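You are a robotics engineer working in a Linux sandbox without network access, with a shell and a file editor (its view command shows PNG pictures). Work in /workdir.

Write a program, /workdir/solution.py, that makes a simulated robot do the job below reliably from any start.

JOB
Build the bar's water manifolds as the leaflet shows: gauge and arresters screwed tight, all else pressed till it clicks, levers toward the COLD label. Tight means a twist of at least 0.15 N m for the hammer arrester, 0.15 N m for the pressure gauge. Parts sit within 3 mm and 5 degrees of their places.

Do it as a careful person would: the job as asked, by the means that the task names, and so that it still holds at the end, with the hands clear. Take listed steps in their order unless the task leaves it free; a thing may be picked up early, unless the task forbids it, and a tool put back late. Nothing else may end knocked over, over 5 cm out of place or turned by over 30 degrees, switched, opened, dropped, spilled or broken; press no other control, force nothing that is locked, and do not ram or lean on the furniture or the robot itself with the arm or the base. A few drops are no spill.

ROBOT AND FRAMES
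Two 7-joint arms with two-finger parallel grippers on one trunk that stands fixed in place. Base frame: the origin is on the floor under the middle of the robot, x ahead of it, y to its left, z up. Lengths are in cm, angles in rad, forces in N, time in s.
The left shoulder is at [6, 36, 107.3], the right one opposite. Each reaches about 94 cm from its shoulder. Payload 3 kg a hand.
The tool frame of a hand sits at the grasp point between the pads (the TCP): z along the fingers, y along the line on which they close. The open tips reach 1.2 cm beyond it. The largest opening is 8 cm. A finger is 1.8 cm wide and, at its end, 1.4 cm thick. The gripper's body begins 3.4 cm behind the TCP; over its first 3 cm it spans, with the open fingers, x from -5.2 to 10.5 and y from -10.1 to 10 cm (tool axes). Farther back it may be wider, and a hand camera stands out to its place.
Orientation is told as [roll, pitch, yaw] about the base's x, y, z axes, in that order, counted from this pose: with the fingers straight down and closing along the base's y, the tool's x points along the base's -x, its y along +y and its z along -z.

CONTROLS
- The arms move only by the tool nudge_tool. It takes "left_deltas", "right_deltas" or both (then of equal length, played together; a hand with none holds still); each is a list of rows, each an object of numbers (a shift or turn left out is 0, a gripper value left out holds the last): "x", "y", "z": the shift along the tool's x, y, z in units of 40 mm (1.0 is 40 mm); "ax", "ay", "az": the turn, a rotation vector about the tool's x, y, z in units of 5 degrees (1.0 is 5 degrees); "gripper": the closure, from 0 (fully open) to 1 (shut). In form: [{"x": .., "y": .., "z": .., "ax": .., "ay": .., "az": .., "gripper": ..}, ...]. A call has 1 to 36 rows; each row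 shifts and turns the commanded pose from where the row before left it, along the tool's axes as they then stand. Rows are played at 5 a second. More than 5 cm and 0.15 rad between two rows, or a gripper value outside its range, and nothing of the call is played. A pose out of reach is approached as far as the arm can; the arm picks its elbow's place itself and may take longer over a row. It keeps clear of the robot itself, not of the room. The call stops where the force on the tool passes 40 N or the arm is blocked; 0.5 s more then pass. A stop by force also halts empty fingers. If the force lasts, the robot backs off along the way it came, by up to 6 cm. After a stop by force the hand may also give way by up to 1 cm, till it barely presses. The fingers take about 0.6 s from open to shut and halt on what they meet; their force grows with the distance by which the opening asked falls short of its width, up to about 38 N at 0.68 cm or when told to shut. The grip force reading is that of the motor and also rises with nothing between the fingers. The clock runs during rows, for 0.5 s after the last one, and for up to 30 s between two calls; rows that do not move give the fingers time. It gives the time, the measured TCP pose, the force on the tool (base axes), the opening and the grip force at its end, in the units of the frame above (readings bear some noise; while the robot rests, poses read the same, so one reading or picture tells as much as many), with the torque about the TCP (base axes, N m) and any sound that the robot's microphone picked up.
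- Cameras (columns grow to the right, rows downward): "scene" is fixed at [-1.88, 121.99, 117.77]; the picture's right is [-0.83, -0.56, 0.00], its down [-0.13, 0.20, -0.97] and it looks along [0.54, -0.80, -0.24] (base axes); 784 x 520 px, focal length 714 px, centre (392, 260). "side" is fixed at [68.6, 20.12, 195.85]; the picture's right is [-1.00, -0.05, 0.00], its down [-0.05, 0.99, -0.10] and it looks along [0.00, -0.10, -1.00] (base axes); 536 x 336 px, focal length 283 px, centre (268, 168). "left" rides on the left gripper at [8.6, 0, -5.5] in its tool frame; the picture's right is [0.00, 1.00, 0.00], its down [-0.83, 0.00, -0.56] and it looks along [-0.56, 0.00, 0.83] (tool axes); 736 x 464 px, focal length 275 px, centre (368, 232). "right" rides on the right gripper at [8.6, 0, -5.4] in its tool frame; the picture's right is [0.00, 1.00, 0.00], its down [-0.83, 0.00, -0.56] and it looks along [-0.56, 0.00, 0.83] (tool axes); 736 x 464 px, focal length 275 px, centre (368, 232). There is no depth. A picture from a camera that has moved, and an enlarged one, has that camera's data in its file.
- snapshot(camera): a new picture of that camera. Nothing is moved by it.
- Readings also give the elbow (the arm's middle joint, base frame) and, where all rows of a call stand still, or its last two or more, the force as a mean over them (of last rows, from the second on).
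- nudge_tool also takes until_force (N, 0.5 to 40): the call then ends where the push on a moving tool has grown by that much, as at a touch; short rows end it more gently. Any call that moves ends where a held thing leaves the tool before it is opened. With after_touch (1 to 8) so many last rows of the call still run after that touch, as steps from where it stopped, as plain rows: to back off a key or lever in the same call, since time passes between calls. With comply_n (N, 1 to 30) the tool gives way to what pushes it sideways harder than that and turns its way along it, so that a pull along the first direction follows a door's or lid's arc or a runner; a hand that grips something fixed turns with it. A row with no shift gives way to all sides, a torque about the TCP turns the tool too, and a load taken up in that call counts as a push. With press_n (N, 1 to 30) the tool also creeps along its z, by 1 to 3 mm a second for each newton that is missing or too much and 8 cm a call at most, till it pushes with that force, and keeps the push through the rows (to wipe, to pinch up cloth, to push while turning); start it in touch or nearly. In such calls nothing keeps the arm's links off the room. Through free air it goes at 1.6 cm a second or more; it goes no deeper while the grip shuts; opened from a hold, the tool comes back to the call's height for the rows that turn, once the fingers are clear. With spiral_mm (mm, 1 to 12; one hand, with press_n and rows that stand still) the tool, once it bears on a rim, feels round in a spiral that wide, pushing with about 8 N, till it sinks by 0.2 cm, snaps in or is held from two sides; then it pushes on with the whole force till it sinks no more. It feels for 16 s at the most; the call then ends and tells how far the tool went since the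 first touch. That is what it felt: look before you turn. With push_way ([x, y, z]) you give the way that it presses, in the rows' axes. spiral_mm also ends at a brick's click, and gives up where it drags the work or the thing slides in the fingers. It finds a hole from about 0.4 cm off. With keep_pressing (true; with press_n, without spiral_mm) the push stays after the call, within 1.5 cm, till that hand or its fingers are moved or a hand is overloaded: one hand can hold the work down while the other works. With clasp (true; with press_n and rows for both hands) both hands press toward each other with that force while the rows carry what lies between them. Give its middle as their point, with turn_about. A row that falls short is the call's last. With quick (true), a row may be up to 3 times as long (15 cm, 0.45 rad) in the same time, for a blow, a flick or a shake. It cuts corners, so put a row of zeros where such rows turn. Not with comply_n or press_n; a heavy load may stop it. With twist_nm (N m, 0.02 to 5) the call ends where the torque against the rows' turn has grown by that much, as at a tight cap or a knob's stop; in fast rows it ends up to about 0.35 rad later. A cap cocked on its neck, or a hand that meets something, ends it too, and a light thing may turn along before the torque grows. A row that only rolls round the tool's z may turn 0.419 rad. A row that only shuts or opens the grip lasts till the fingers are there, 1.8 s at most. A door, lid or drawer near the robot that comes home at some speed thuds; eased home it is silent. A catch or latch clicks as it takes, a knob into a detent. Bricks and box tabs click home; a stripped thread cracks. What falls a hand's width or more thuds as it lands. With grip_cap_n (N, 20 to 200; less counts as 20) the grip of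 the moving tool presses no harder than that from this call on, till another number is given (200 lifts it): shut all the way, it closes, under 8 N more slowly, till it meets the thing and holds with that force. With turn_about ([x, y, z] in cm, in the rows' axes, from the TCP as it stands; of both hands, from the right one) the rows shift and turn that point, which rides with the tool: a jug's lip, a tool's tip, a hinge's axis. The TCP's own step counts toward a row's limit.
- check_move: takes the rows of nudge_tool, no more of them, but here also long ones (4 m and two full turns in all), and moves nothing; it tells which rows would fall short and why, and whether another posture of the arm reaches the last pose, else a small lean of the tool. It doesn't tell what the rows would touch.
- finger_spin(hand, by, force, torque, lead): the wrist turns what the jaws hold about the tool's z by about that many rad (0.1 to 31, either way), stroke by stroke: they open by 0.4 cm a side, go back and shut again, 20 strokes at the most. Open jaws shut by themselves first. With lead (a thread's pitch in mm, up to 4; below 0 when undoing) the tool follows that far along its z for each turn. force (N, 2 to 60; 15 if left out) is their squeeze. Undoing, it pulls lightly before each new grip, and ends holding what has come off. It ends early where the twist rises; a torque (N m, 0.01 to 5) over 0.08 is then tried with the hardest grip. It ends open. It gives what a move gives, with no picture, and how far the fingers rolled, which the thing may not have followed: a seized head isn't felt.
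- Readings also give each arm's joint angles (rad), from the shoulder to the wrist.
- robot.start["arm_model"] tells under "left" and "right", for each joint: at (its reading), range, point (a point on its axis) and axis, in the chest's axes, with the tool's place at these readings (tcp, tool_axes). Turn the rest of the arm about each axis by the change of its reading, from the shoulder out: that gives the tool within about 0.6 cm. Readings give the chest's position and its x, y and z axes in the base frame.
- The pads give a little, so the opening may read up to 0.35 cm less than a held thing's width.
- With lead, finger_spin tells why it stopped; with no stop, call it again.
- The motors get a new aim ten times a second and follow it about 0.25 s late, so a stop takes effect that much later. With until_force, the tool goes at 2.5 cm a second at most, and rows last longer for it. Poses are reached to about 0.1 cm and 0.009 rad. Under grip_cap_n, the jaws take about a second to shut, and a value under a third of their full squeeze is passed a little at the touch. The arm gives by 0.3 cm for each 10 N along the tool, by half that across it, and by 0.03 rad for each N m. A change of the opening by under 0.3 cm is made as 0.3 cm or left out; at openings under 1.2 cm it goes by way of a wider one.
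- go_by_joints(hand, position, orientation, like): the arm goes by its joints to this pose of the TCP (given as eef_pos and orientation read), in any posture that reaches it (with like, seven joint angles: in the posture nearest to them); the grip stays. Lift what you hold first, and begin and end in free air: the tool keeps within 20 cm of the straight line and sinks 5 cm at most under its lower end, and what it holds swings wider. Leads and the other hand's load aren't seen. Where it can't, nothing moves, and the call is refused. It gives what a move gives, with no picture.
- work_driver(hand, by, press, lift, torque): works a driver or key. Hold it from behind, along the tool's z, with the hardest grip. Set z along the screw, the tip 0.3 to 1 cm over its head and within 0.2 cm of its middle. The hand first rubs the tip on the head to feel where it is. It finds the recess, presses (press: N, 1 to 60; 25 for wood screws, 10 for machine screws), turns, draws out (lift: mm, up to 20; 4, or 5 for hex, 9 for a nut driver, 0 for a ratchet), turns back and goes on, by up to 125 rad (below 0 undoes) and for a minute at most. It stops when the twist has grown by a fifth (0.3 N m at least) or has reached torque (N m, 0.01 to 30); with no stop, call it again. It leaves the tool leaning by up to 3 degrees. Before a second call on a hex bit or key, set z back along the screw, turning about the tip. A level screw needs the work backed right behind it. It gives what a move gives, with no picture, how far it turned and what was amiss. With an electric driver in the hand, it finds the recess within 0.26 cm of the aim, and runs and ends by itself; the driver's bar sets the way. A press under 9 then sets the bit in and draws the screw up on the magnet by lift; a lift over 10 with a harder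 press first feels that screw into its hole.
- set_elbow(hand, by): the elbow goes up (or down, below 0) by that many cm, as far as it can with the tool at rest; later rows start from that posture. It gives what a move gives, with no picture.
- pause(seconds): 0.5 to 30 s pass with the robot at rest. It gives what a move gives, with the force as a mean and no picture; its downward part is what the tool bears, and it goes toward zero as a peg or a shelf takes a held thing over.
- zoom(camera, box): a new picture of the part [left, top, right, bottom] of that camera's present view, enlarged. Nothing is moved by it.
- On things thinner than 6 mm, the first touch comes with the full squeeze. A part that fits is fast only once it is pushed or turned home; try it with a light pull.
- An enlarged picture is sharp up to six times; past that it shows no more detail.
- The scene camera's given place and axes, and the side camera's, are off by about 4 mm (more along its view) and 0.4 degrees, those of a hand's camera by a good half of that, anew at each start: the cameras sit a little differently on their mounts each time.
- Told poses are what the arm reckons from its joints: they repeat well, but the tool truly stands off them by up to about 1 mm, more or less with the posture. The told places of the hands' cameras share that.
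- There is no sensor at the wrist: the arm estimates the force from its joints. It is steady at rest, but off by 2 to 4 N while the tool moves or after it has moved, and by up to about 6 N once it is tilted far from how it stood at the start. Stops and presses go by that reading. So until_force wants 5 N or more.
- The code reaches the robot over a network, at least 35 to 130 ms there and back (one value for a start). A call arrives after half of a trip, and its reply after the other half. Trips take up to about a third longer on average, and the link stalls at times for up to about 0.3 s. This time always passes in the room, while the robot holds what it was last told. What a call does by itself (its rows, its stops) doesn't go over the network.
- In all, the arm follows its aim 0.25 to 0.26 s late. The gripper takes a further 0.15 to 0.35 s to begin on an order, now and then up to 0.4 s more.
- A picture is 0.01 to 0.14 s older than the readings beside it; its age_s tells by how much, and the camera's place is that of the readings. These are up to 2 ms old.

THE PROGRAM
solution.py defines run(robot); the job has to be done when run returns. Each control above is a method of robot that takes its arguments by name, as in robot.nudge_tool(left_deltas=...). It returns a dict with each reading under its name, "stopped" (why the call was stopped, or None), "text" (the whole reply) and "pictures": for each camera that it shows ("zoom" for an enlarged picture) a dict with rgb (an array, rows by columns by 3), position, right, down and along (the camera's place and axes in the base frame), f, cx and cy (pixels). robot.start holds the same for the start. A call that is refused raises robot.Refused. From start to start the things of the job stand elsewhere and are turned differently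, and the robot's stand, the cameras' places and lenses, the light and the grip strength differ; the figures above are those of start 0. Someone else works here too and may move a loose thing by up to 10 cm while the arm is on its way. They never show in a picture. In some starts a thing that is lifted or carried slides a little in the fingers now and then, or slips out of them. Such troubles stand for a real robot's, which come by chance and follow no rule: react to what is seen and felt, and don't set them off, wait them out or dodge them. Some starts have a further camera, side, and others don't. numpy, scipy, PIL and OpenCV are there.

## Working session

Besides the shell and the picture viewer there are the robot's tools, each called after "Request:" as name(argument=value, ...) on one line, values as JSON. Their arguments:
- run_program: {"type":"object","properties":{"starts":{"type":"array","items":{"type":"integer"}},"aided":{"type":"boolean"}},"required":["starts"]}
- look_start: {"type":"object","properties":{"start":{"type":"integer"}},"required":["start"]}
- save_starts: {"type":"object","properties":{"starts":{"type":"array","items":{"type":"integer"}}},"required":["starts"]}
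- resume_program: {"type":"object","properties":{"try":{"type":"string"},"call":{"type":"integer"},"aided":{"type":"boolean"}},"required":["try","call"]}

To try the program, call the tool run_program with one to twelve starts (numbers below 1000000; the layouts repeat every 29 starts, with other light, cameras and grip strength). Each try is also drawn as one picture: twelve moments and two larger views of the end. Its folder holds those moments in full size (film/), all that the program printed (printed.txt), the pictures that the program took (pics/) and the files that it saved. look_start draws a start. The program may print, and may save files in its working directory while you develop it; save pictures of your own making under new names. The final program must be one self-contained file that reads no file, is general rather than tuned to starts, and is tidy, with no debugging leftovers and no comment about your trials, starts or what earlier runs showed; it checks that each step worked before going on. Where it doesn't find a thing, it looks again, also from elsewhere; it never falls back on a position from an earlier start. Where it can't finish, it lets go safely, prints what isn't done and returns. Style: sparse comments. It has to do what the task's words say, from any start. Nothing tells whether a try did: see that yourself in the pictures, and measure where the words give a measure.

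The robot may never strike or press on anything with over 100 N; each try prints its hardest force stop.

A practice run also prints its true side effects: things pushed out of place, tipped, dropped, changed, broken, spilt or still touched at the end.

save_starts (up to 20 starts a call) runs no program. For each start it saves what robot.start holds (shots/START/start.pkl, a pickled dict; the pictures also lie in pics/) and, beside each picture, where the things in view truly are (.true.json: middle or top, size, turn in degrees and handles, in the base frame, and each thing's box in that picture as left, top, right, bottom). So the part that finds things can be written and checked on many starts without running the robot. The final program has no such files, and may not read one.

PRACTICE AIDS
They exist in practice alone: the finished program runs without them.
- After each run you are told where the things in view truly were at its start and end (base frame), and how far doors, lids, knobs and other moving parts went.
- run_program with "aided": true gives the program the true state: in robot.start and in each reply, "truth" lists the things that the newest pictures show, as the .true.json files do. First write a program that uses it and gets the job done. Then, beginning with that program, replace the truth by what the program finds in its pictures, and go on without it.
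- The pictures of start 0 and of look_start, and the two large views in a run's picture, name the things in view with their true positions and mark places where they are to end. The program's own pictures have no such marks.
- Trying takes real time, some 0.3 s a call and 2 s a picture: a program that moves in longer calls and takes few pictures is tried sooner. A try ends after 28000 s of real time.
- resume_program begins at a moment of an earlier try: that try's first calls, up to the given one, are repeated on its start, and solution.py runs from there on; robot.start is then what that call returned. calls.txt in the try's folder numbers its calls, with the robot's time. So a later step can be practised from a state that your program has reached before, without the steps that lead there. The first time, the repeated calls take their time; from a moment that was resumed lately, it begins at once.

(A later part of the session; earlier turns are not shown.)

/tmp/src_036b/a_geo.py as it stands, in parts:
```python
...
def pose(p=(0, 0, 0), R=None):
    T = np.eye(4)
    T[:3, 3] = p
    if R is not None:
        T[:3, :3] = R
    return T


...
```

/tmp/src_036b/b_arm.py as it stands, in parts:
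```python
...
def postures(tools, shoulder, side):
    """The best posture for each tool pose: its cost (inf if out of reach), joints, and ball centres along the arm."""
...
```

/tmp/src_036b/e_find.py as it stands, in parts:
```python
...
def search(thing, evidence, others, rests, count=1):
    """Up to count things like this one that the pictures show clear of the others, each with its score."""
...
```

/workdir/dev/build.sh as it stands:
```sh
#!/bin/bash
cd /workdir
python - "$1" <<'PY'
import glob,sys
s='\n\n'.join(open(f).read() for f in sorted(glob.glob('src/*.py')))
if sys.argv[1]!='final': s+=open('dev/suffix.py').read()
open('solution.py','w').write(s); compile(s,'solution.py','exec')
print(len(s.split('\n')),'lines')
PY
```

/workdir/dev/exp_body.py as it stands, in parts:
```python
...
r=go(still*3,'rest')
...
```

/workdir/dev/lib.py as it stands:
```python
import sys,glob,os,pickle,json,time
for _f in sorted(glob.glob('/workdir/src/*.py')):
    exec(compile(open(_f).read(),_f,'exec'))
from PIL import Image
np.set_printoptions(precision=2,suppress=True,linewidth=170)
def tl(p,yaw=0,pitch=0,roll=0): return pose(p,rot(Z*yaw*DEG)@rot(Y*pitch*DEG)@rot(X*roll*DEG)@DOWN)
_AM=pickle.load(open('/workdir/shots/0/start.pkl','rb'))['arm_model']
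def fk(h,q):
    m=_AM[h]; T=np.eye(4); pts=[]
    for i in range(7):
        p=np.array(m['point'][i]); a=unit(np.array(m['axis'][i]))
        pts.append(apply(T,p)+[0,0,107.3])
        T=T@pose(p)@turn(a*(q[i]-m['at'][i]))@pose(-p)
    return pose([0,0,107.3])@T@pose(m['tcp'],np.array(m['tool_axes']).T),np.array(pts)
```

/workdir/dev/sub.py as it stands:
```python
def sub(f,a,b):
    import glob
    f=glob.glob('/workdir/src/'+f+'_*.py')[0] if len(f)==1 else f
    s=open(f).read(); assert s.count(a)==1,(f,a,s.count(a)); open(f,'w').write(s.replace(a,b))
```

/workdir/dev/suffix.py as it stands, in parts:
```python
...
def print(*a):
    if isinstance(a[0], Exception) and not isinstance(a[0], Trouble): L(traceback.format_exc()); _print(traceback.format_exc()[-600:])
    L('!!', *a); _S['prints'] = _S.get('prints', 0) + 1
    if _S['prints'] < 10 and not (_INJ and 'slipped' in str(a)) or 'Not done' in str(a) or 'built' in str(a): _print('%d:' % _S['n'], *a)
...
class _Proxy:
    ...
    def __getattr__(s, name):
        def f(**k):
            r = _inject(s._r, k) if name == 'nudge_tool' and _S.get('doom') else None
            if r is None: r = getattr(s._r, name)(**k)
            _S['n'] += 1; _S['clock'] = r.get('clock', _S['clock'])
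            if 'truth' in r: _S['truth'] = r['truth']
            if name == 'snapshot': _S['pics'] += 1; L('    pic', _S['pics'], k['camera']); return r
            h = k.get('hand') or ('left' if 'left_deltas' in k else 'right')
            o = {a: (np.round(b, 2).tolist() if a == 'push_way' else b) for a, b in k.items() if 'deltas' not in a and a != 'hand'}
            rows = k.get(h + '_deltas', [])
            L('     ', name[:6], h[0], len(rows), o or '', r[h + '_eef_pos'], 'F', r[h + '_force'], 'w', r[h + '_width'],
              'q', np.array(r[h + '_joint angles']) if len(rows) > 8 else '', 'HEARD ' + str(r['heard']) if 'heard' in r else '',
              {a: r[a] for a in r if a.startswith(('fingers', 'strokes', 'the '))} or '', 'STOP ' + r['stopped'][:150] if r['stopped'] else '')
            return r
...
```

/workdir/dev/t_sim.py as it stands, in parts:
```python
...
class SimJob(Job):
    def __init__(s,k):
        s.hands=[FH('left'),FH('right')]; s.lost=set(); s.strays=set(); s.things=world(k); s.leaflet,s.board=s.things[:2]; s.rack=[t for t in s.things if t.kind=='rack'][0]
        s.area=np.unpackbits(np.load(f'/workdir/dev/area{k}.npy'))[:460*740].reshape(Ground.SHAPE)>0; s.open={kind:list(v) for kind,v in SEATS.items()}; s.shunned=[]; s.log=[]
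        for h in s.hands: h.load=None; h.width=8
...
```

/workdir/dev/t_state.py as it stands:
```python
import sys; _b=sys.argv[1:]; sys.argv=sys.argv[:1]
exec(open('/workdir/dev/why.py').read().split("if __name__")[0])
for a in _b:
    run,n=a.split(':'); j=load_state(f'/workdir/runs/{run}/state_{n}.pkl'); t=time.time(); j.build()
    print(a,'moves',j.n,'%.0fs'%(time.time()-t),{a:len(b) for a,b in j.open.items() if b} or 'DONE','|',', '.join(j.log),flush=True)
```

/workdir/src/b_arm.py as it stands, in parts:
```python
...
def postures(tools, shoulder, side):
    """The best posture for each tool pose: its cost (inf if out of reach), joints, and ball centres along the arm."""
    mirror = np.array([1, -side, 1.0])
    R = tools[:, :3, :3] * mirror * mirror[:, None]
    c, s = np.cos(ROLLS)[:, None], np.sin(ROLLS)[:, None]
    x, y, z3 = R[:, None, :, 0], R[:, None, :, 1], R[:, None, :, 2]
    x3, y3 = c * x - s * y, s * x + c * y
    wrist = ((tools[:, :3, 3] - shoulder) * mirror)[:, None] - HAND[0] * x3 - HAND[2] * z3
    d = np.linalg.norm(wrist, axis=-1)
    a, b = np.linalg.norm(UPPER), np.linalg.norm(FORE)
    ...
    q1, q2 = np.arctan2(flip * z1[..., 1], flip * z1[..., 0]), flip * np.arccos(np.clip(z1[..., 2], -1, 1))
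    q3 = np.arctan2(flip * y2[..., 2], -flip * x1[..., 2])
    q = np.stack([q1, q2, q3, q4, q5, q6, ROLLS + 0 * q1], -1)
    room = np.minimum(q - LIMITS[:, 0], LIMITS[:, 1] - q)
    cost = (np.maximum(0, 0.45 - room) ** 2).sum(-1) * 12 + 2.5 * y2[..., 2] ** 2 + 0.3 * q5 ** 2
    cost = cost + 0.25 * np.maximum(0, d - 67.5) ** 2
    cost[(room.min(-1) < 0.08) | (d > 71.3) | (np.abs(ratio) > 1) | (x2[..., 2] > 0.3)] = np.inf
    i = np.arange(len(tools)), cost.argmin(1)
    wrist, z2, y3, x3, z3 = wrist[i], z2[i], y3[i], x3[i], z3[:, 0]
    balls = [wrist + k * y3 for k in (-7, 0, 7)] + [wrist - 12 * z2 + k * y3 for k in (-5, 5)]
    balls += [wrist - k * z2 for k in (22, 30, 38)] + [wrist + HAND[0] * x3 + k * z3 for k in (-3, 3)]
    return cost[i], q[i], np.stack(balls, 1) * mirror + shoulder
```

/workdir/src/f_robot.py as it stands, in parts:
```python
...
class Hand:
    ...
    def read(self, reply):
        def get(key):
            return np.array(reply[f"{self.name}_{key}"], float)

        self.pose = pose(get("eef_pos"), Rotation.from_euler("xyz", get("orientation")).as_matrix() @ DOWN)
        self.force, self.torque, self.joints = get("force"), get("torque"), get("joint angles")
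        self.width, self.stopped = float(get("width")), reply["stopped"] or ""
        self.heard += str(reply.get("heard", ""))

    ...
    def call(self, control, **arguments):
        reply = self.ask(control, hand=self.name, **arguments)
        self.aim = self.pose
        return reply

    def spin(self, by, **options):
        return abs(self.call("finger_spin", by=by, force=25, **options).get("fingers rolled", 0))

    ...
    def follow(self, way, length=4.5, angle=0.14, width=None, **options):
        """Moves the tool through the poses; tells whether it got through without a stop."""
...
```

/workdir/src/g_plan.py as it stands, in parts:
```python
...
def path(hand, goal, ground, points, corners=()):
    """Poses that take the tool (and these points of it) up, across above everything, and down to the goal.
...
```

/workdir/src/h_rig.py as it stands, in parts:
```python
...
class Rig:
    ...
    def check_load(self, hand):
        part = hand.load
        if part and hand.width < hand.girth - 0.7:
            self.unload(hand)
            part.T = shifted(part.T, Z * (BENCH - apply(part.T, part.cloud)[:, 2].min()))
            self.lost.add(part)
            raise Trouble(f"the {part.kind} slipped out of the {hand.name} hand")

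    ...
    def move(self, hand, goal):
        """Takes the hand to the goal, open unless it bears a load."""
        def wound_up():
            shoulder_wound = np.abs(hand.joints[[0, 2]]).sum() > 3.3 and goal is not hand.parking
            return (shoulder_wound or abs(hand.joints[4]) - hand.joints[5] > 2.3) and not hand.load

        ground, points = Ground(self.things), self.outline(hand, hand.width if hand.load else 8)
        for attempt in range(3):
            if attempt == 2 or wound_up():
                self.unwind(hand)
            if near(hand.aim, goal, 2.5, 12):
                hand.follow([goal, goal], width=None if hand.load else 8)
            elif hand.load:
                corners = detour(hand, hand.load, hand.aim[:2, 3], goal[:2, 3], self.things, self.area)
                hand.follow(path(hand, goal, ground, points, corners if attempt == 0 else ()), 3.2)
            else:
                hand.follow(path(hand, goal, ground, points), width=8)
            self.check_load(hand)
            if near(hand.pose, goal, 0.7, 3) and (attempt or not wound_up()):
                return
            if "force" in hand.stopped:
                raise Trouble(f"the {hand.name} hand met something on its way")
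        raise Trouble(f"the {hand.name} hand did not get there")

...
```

```bash
cd /workdir; cat > dev/elbow.py <<'E'
exec(open('/workdir/dev/lib.py').read())
import re
D=[]
for g in sys.argv[1:]:
  for f in sorted(glob.glob('/workdir/runs/'+g+'/log.txt')):
    rows=[]
    for l in open(f):
        m=re.search(r'^\s*(\d+) .* (nudge_|go_by_|set_el) ([lr]) .* q \[([^\]]*)\]',l)
        if not m: continue
        h='left' if m[3]=='l' else 'right'; s=1 if h=='left' else -1
        q=np.array(m[4].split(),float); T,p=fk(h,q)
        c,qq,b=postures(T[None],np.array([6,36*s,107.3]),s)
        if c[0]==np.inf: continue
        T2,p2=fk(h,qq[0]*np.array([1,1,1,1,1,1,1])) if s<0 else fk(h,qq[0]*np.array([-1,1,-1,1,-1,1,1]))
        e=b[0][7]; w=b[0][1]
        rows.append((int(m[1]),h[0],np.linalg.norm(p[3]-e),e[2]-p[3][2],np.linalg.norm(p[4]-w),abs(q[0])+abs(q[2]),T[2,3]))
    D+=rows
    big=[r for r in rows if r[2]>20]
    print(f.split('/')[-2],len(rows),'dev>20:',len(big),' '.join('%d%s:%.0f/%.0f/%.0f'%r[:5] for r in big[:7]))
A=np.array([r[2:] for r in D])
for i,n in enumerate(('elbow dist','elbow lower','wrist dist','q0+q2')): print(n,np.percentile(A[:,i],[50,75,90,95,99,100]))
E
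python dev/elbow.py '042*' '043*' | cut -c1-200; cat dev/exp_head.py | head -30; cat dev/exp_body.py | head -30
```

```text
042_start286 134 dev>20: 16 198l:28/-0/13 204l:25/14/5 210l:28/15/6 214l:29/13/7 218l:25/13/6 231l:31/22/7 237l:27/17/5
042_start68 172 dev>20: 34 316l:24/14/5 330l:21/11/5 334l:22/12/5 348l:23/13/5 366l:21/14/4 386l:32/21/6 390l:29/19/4
042_start70 131 dev>20: 0 
042_start71 123 dev>20: 0 
042_start72 141 dev>20: 5 319l:20/9/5 349l:25/11/6 352l:25/10/6 410l:20/9/5 414l:21/9/6
042_start73 142 dev>20: 1 188l:21/13/4
042_start74 129 dev>20: 0 
042_start75 135 dev>20: 3 135r:21/15/4 228l:27/-10/13 231l:26/-11/14
042_start76 140 dev>20: 0 
042_start77 149 dev>20: 0 
042_start78 131 dev>20: 1 106l:20/9/7
042_start79 137 dev>20: 0 
043_start80 145 dev>20: 1 196r:39/24/10
043_start81 148 dev>20: 0 
043_start82 150 dev>20: 5 179l:21/12/4 205l:21/0/13 208l:22/-0/14 266l:24/-6/13 269l:24/-6/14
043_start83 121 dev>20: 3 334l:22/14/5 340l:23/13/5 343l:23/12/5
043_start84 142 dev>20: 0 
043_start85 137 dev>20: 0 
043_start86 140 dev>20: 0 
043_start87 131 dev>20: 2 286l:25/13/6 290l:24/12/6
043_start88 153 dev>20: 0 
043_start89 122 dev>20: 29 70l:32/24/10 76l:20/13/4 178l:29/15/6 181l:30/14/7 194l:25/15/9 197l:23/12/9 207l:28/13/6
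043_start90 129 dev>20: 8 290l:22/10/6 293l:22/9/6 297l:26/11/6 306l:21/8/2 316l:22/15/4 336l:26/12/6 339l:26/11/6
043_start91 174 dev>20: 0 
elbow dist [ 9.02 10.7  14.09 17.63 27.8  39.37]
elbow lower [ 6.28  7.31  8.17  9.69 14.83 23.93]
wrist dist [ 1.03  1.92  3.13  4.29  9.24 17.56]
q0+q2 [0.6  0.9  1.29 1.64 2.39 3.2 ]
import numpy as np
def run(robot):
    side=open('/workdir/dev/exp_side.txt').read().strip()
    def go(rows,tag='',**k):
        r=robot.nudge_tool(**{side+'_deltas':rows},**k)
        print(tag,r[side+'_eef_pos'],'o',r[side+'_orientation'],'F',r[side+'_force'],'T',r[side+'_torque'],'w',r[side+'_width'],r.get('heard',''),(r['stopped'] or '')[:60])
        return r
    def look():
        r=robot.snapshot(camera=side); T=r['truth']; T=T['things'] if isinstance(T,dict) else T
        p=np.array(r.get(side+'_eef_pos') or LAST[0])
        for t in T:
            if np.hypot(*(np.array(t['centre'])-p)[:2])<1.5: print('   ',t['name'],t['centre'],t['yaw'],t['tilt'])
    LAST=[robot.start[side+'_eef_pos']]
    still=[{'x':0.0}]
    exec(open('/workdir/dev/exp_body.py').read(),dict(go=go,look=look,still=still,robot=robot,np=np,side=side))
from scipy.spatial.transform import Rotation as R
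r=go(still*3,'rest')
def axes(r): return R.from_euler('xyz',r[side+'_orientation']).as_matrix()@np.diag([-1,1,-1.])
sh=np.array([6,36 if side=='left' else -36,0]); p0=np.array(r[side+'_eef_pos'])
inward=(sh-p0)*(1,1,0); inward/=np.linalg.norm(inward)
for f in 16,22,28:
    d=axes(r).T@((inward*0.011*f+(p0-r[side+'_eef_pos'])*(1,1,0)))/4/3
    r=go([dict(x=d[0],y=d[1])]*3+still*3,'press %d'%f,press_n=f); look()
    if 'heard' in r: break
go([{'gripper':0.5}]); look()
```

```bash
cd /workdir; cat > solution.py <<'E'
import numpy as np
def run(robot):
    def show(tag,r):
        print(tag,r['clock'],r['left_eef_pos'],r['left_orientation'],r['left_joint angles'],r['left_elbow'],r['stopped'],[k for k in r if k.startswith('the ')])
    show('start',robot.start)
    for by in (8,30,30):
        try:
            r=robot.set_elbow(hand='left',by=by); show('by %d'%by,r); print(r['text'][:300])
        except robot.Refused as e: print('refused',e)
E
```

```text
(no output)
```

Request:
resume_program(try="043_start89", call=178, aided=true)

```text
start 89: the program ran to its end; ended at 697 s after 3 calls; force stops 0; side effects: none; picture: runs/044_start89/film.png
truly, at the start (base frame, cm): manifold board middle [67.7, -6.0, 75.3], turned -85.0 degrees; hot manifold middle [78.3, 35.0, 75.8], turned -129.0 degrees; hot valve middle [62.0, 19.1, 75.1], turned 62.0 degrees; pipe stub middle [72.1, -34.1, 79.0], turned -85.0 degrees; hot valve middle [84.3, 1.3, 75.1], turned -130.0 degrees; pipe stub middle [66.7, -40.7, 79.0], turned -85.0 degrees; hot valve middle [48.0, 19.7, 75.1], turned -168.0 degrees; pipe stub middle [73.2, -46.1, 79.0], turned -85.0 degrees; hammer arrester middle [50.1, -25.7, 75.3], turned -29.0 degrees; cold manifold middle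 [49.4, -5.4, 77.3], turned -92.0 degrees; cold valve middle [72.7, 19.8, 75.1], turned -90.0 degrees; pipe stub middle [66.1, -34.7, 79.0], turned -85.0 degrees; cold valve middle [52.9, 29.5, 75.1], turned -32.0 degrees; pipe stub middle [72.7, -40.1, 79.0], turned -85.0 degrees; cold valve middle [56.7, 37.6, 75.1], turned -76.0 degrees; pipe stub middle [67.2, -46.6, 79.0], turned -85.0 degrees
truly, at the end (base frame, cm): manifold board middle [67.9, -6.1, 75.3], turned -86.0 degrees; hot manifold middle [72.1, -9.0, 79.1], turned -86.0 degrees; hot valve middle [62.0, 19.1, 75.1], turned 62.0 degrees; pipe stub middle [72.1, -34.1, 79.0], turned -85.0 degrees; hot valve middle [55.7, 47.8, 77.0], turned -16.0 degrees; pipe stub middle [66.7, -40.7, 79.0], turned -85.0 degrees; hot valve middle [48.0, 19.7, 75.1], turned -168.0 degrees; pipe stub middle [73.2, -46.1, 79.0], turned -85.0 degrees; hammer arrester middle [72.8, -18.0, 84.5], turned -54.0 degrees; cold manifold middle [63.9, -6.4, 79.1], turned -86.0 degrees; cold valve middle [72.7, 19.8, 75.1], turned -90.0 degrees; pipe stub middle [66.1, -34.7, 79.0], turned -85.0 degrees; cold valve middle [52.9, 29.5, 75.1], turned -32.0 degrees; pipe stub middle [72.7, -40.1, 79.0], turned -85.0 degrees; cold valve middle [56.7, 37.6, 75.1], turned -76.0 degrees; pipe stub middle [67.2, -46.6, 79.0], turned -85.0 degrees
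start 693.2 [56.07, 48.37, 84.39] [0.003, -0.005, 1.309] [1.037, 0.951, -1.271, 2.244, 1.192, 0.984, 0.314] [26.59, 16.71, 123.7] None []
by 8 694.5 [56.05, 48.38, 84.38] [0.005, -0.004, 1.311] [0.78, 0.564, -0.974, 2.292, 0.78, 0.67, 0.536] [25.6, 26.2, 131.51] None []
clock: 694.5
left_eef_pos: [56.05, 48.38, 84.38]
left_orientation: [0.005, -0.004, 1.311]
left_force: [-0.2, 1.0, 0.4]
left_torque: [-0.08, 0.07, 0.06]
left_width: 8.0
left_gripper_force: 0.0
left_joint angles: [0.78, 0.564, -0.974, 2.292, 0.78, 0.67, 0.536]
left_elbow: [25.6, 26.2, 131.51]
right_ee
by 30 695.8 [56.04, 48.38, 84.36] [0.005, -0.003, 1.312] [0.414, 0.38, -0.618, 2.327, 0.421, 0.541, 0.777] [24.4, 33.1, 134.12] None []
clock: 695.8
left_eef_pos: [56.04, 48.38, 84.36]
left_orientation: [0.005, -0.003, 1.312]
left_force: [-0.9, 1.0, 0.3]
left_torque: [-0.06, -0.12, -0.03]
left_width: 8.0
left_gripper_force: 0.1
left_joint angles: [0.414, 0.38, -0.618, 2.327, 0.421, 0.541, 0.777]
left_elbow: [24.4, 33.1, 134.12]
left
by 30 696.9 [56.05, 48.36, 84.36] [0.005, -0.003, 1.312] [0.218, 0.339, -0.433, 2.335, 0.278, 0.517, 0.876] [23.9, 35.58, 134.62] None []
clock: 696.9
left_eef_pos: [56.05, 48.36, 84.36]
left_orientation: [0.005, -0.003, 1.312]
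left_force: [-1.5, 1.3, 0.2]
left_torque: [-0.07, -0.1, 0.0]
left_width: 8.0
left_gripper_force: 0.0
left_joint angles: [0.218, 0.339, -0.433, 2.335, 0.278, 0.517, 0.876]
left_elbow: [23.9, 35.58, 134.62]
left
```

```bash
cd /workdir; cp -r src /tmp/src_043; cat > /tmp/e.py <<'E'
exec(open('/workdir/dev/sub.py').read())
sub('b','''    wrist, z2, y3, x3, z3 = wrist[i], z2[i], y3[i], x3[i], z3[:, 0]
    balls = [wrist + k * y3 for k in (-7, 0, 7)] + [wrist - 12 * z2 + k * y3 for k in (-5, 5)]
    balls += [wrist - k * z2 for k in (22, 30, 38)] + [wrist + HAND[0] * x3 + k * z3 for k in (-3, 3)]
''','''    wrist, x2, z2, y3, x3, z3 = wrist[i], x2[i], z2[i], y3[i], x3[i], z3[:, 0]
    balls = [wrist - FORE[0] * x2 - FORE[2] * z2] + [wrist - k * z2 for k in (38, 30, 22)]
    balls += [wrist - 12 * z2 + k * y3 for k in (-5, 5)] + [wrist + k * y3 for k in (-7, 0, 7)]
    balls += [wrist + HAND[0] * x3 + k * z3 for k in (-3, 3)]
''')
sub('b','its cost (inf if out of reach), joints, and ball centres along the arm."""','its cost (inf if out of reach), joints, and points from the elbow on."""')
E
python /tmp/e.py; sed -i 's/e=b\[0\]\[7\]; w=b\[0\]\[1\]/e=b[0][0]; w=b[0][7]/; s/r\[2\]>20/r[3]>3/' dev/elbow.py; python dev/elbow.py '042*' '043*' | cut -c1-170; cat > /tmp/q.py <<'E'
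exec(open('/workdir/dev/lib.py').read())
for q in [1.037, 0.951, -1.271, 2.244, 1.192, 0.984, 0.314],[0.218, 0.339, -0.433, 2.335, 0.278, 0.517, 0.876]:
    T,p=fk('left',q); print(p[3], postures(T[None],np.array([6,36,107.3]),1)[2][0,0])
E
python /tmp/q.py
```

```text
042_start286 134 dev>20: 23 155l:13/6/3 204l:21/9/5 210l:25/11/6 214l:26/11/7 218l:22/9/6 224l:12/4/2 227l:12/4/2
042_start68 172 dev>20: 55 98l:11/3/3 287l:14/5/3 316l:20/8/5 330l:18/6/5 334l:18/7/5 348l:19/8/5 362l:14/6/4
042_start70 131 dev>20: 1 215r:14/5/3
042_start71 123 dev>20: 3 55l:11/4/2 61l:14/4/3 64l:13/4/3
042_start72 141 dev>20: 18 183r:11/4/3 319l:17/5/5 322l:17/5/5 343l:13/5/4 349l:22/8/6 352l:22/8/6 356l:15/4/4
042_start73 142 dev>20: 10 130l:15/8/4 188l:17/7/4 204l:13/5/3 226l:11/5/2 230l:11/5/2 263l:12/5/3 296l:12/4/3
042_start74 129 dev>20: 4 70l:12/3/3 87l:12/3/3 307l:13/4/4 350l:10/3/3
042_start75 135 dev>20: 7 119r:12/3/3 135r:16/9/4 176r:9/3/2 205l:9/4/2 326l:15/6/4 350l:9/3/3 353l:8/3/2
042_start76 140 dev>20: 17 406r:12/5/3 409r:12/5/3 413r:14/4/4 416r:14/4/4 422r:13/5/4 425r:13/4/4 429r:14/4/4
042_start77 149 dev>20: 11 97l:11/4/2 282l:9/4/2 288l:15/4/4 291l:15/4/5 295l:12/3/3 298l:12/3/3 303l:12/3/4
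042_start78 131 dev>20: 10 81l:10/4/3 84l:10/3/3 103l:17/6/6 106l:17/6/7 316l:8/4/10 320l:11/5/3 326l:14/5/4
042_start79 137 dev>20: 0 
043_start80 145 dev>20: 7 196r:35/21/10 413r:12/3/3 416r:13/3/4 420r:11/3/3 423r:10/3/3 426r:11/3/3 429r:11/3/3
043_start81 148 dev>20: 0 
043_start82 150 dev>20: 7 19r:9/3/3 57l:10/8/18 64l:10/5/18 164l:13/7/3 166l:10/3/3 179l:17/7/4 243r:13/4/3
043_start83 121 dev>20: 6 126l:12/5/3 244l:12/4/3 303l:14/7/4 334l:18/9/5 340l:19/8/5 343l:19/8/5
043_start84 142 dev>20: 4 162l:13/6/4 168l:12/3/3 171l:12/3/4 407l:5/3/1
043_start85 137 dev>20: 7 170r:11/4/3 217l:12/4/3 248l:16/6/4 279l:12/5/3 323l:14/5/4 353l:14/3/5 362l:14/4/4
043_start86 140 dev>20: 0 
043_start87 131 dev>20: 7 92l:16/8/5 193l:11/5/3 250l:10/4/2 286l:22/8/6 290l:21/8/6 294l:12/3/3 297l:12/4/3
043_start88 153 dev>20: 0 
043_start89 122 dev>20: 36 19r:11/4/3 70l:28/20/10 76l:16/6/4 178l:26/11/6 181l:27/11/7 185l:13/5/4 188l:12/5/3
043_start90 129 dev>20: 13 290l:19/6/6 293l:19/6/6 297l:22/9/6 303l:16/4/2 306l:17/4/2 310l:13/5/7 316l:18/7/4
043_start91 174 dev>20: 9 203l:13/3/4 206l:14/4/5 232l:13/3/4 236l:14/4/4 355l:10/3/3 403l:10/3/2 406l:11/3/2
elbow dist [ 3.18  5.93  9.95 13.48 24.58 35.47]
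elbow lower [ 0.23  0.82  2.31  4.22 10.83 20.9 ]
wrist dist [ 1.03  1.92  3.13  4.29  9.24 17.56]
q0+q2 [0.6  0.9  1.29 1.64 2.39 3.2 ]
[ 26.59  16.65 123.67] [ 22.97  39.51 134.98]
[ 23.9   35.58 134.61] [ 23.    39.56 134.96]
```

```bash
cd /workdir; cat > /tmp/e.py <<'E'
exec(open('/workdir/dev/sub.py').read())
sub('f','''        self.force, self.torque, self.joints = get("force"), get("torque"), get("joint angles")
''','''        self.force, self.elbow, self.joints = get("force"), get("elbow"), get("joint angles")
''')
sub('f','''    def spin(self''','''    def raise_elbow(self):
        """Brings an elbow that has sunk back to where the planned posture has it."""
        cost, _, points = postures(self.pose[None], self.shoulder, self.side)
        for _ in range(2):
            sag = points[0, 0, 2] - self.elbow[2]
            if cost[0] < np.inf and sag > 2:
                with suppress(Trouble):
                    self.call("set_elbow", by=float(min(sag, 15)))

    def spin(self''')
sub('h','''                hand.follow(path(hand, goal, ground, points), width=8)
            self.check_load(hand)
''','''                hand.follow(path(hand, goal, ground, points), width=8)
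            if not hand.stopped:
                hand.raise_elbow()
            self.check_load(hand)
''')
E
grep -n "\.torque" src/*.py; python /tmp/e.py; sed -i 's/s.shunned=\[\]/s.tried=[]/' dev/t_sim.py; sed -i "s/if len(rows) > 8 else ''/if len(rows) > 8 or name == 'set_elbow' else ''/" dev/suffix.py; dev/build.sh; awk 'length>120{print FILENAME": "FNR}' src/*.py; grep -n "tried\|shunned" dev/t_sim.py dev/t_state.py | head
```

```text
src/f_robot.py:38:        self.force, self.torque, self.joints = get("force"), get("torque"), get("joint angles")
2174 lines
dev/t_sim.py:5:        s.area=np.unpackbits(np.load(f'/workdir/dev/area{k}.npy'))[:460*740].reshape(Ground.SHAPE)>0; s.open={kind:list(v) for kind,v in SEATS.items()}; s.tried=[]; s.log=[]
```

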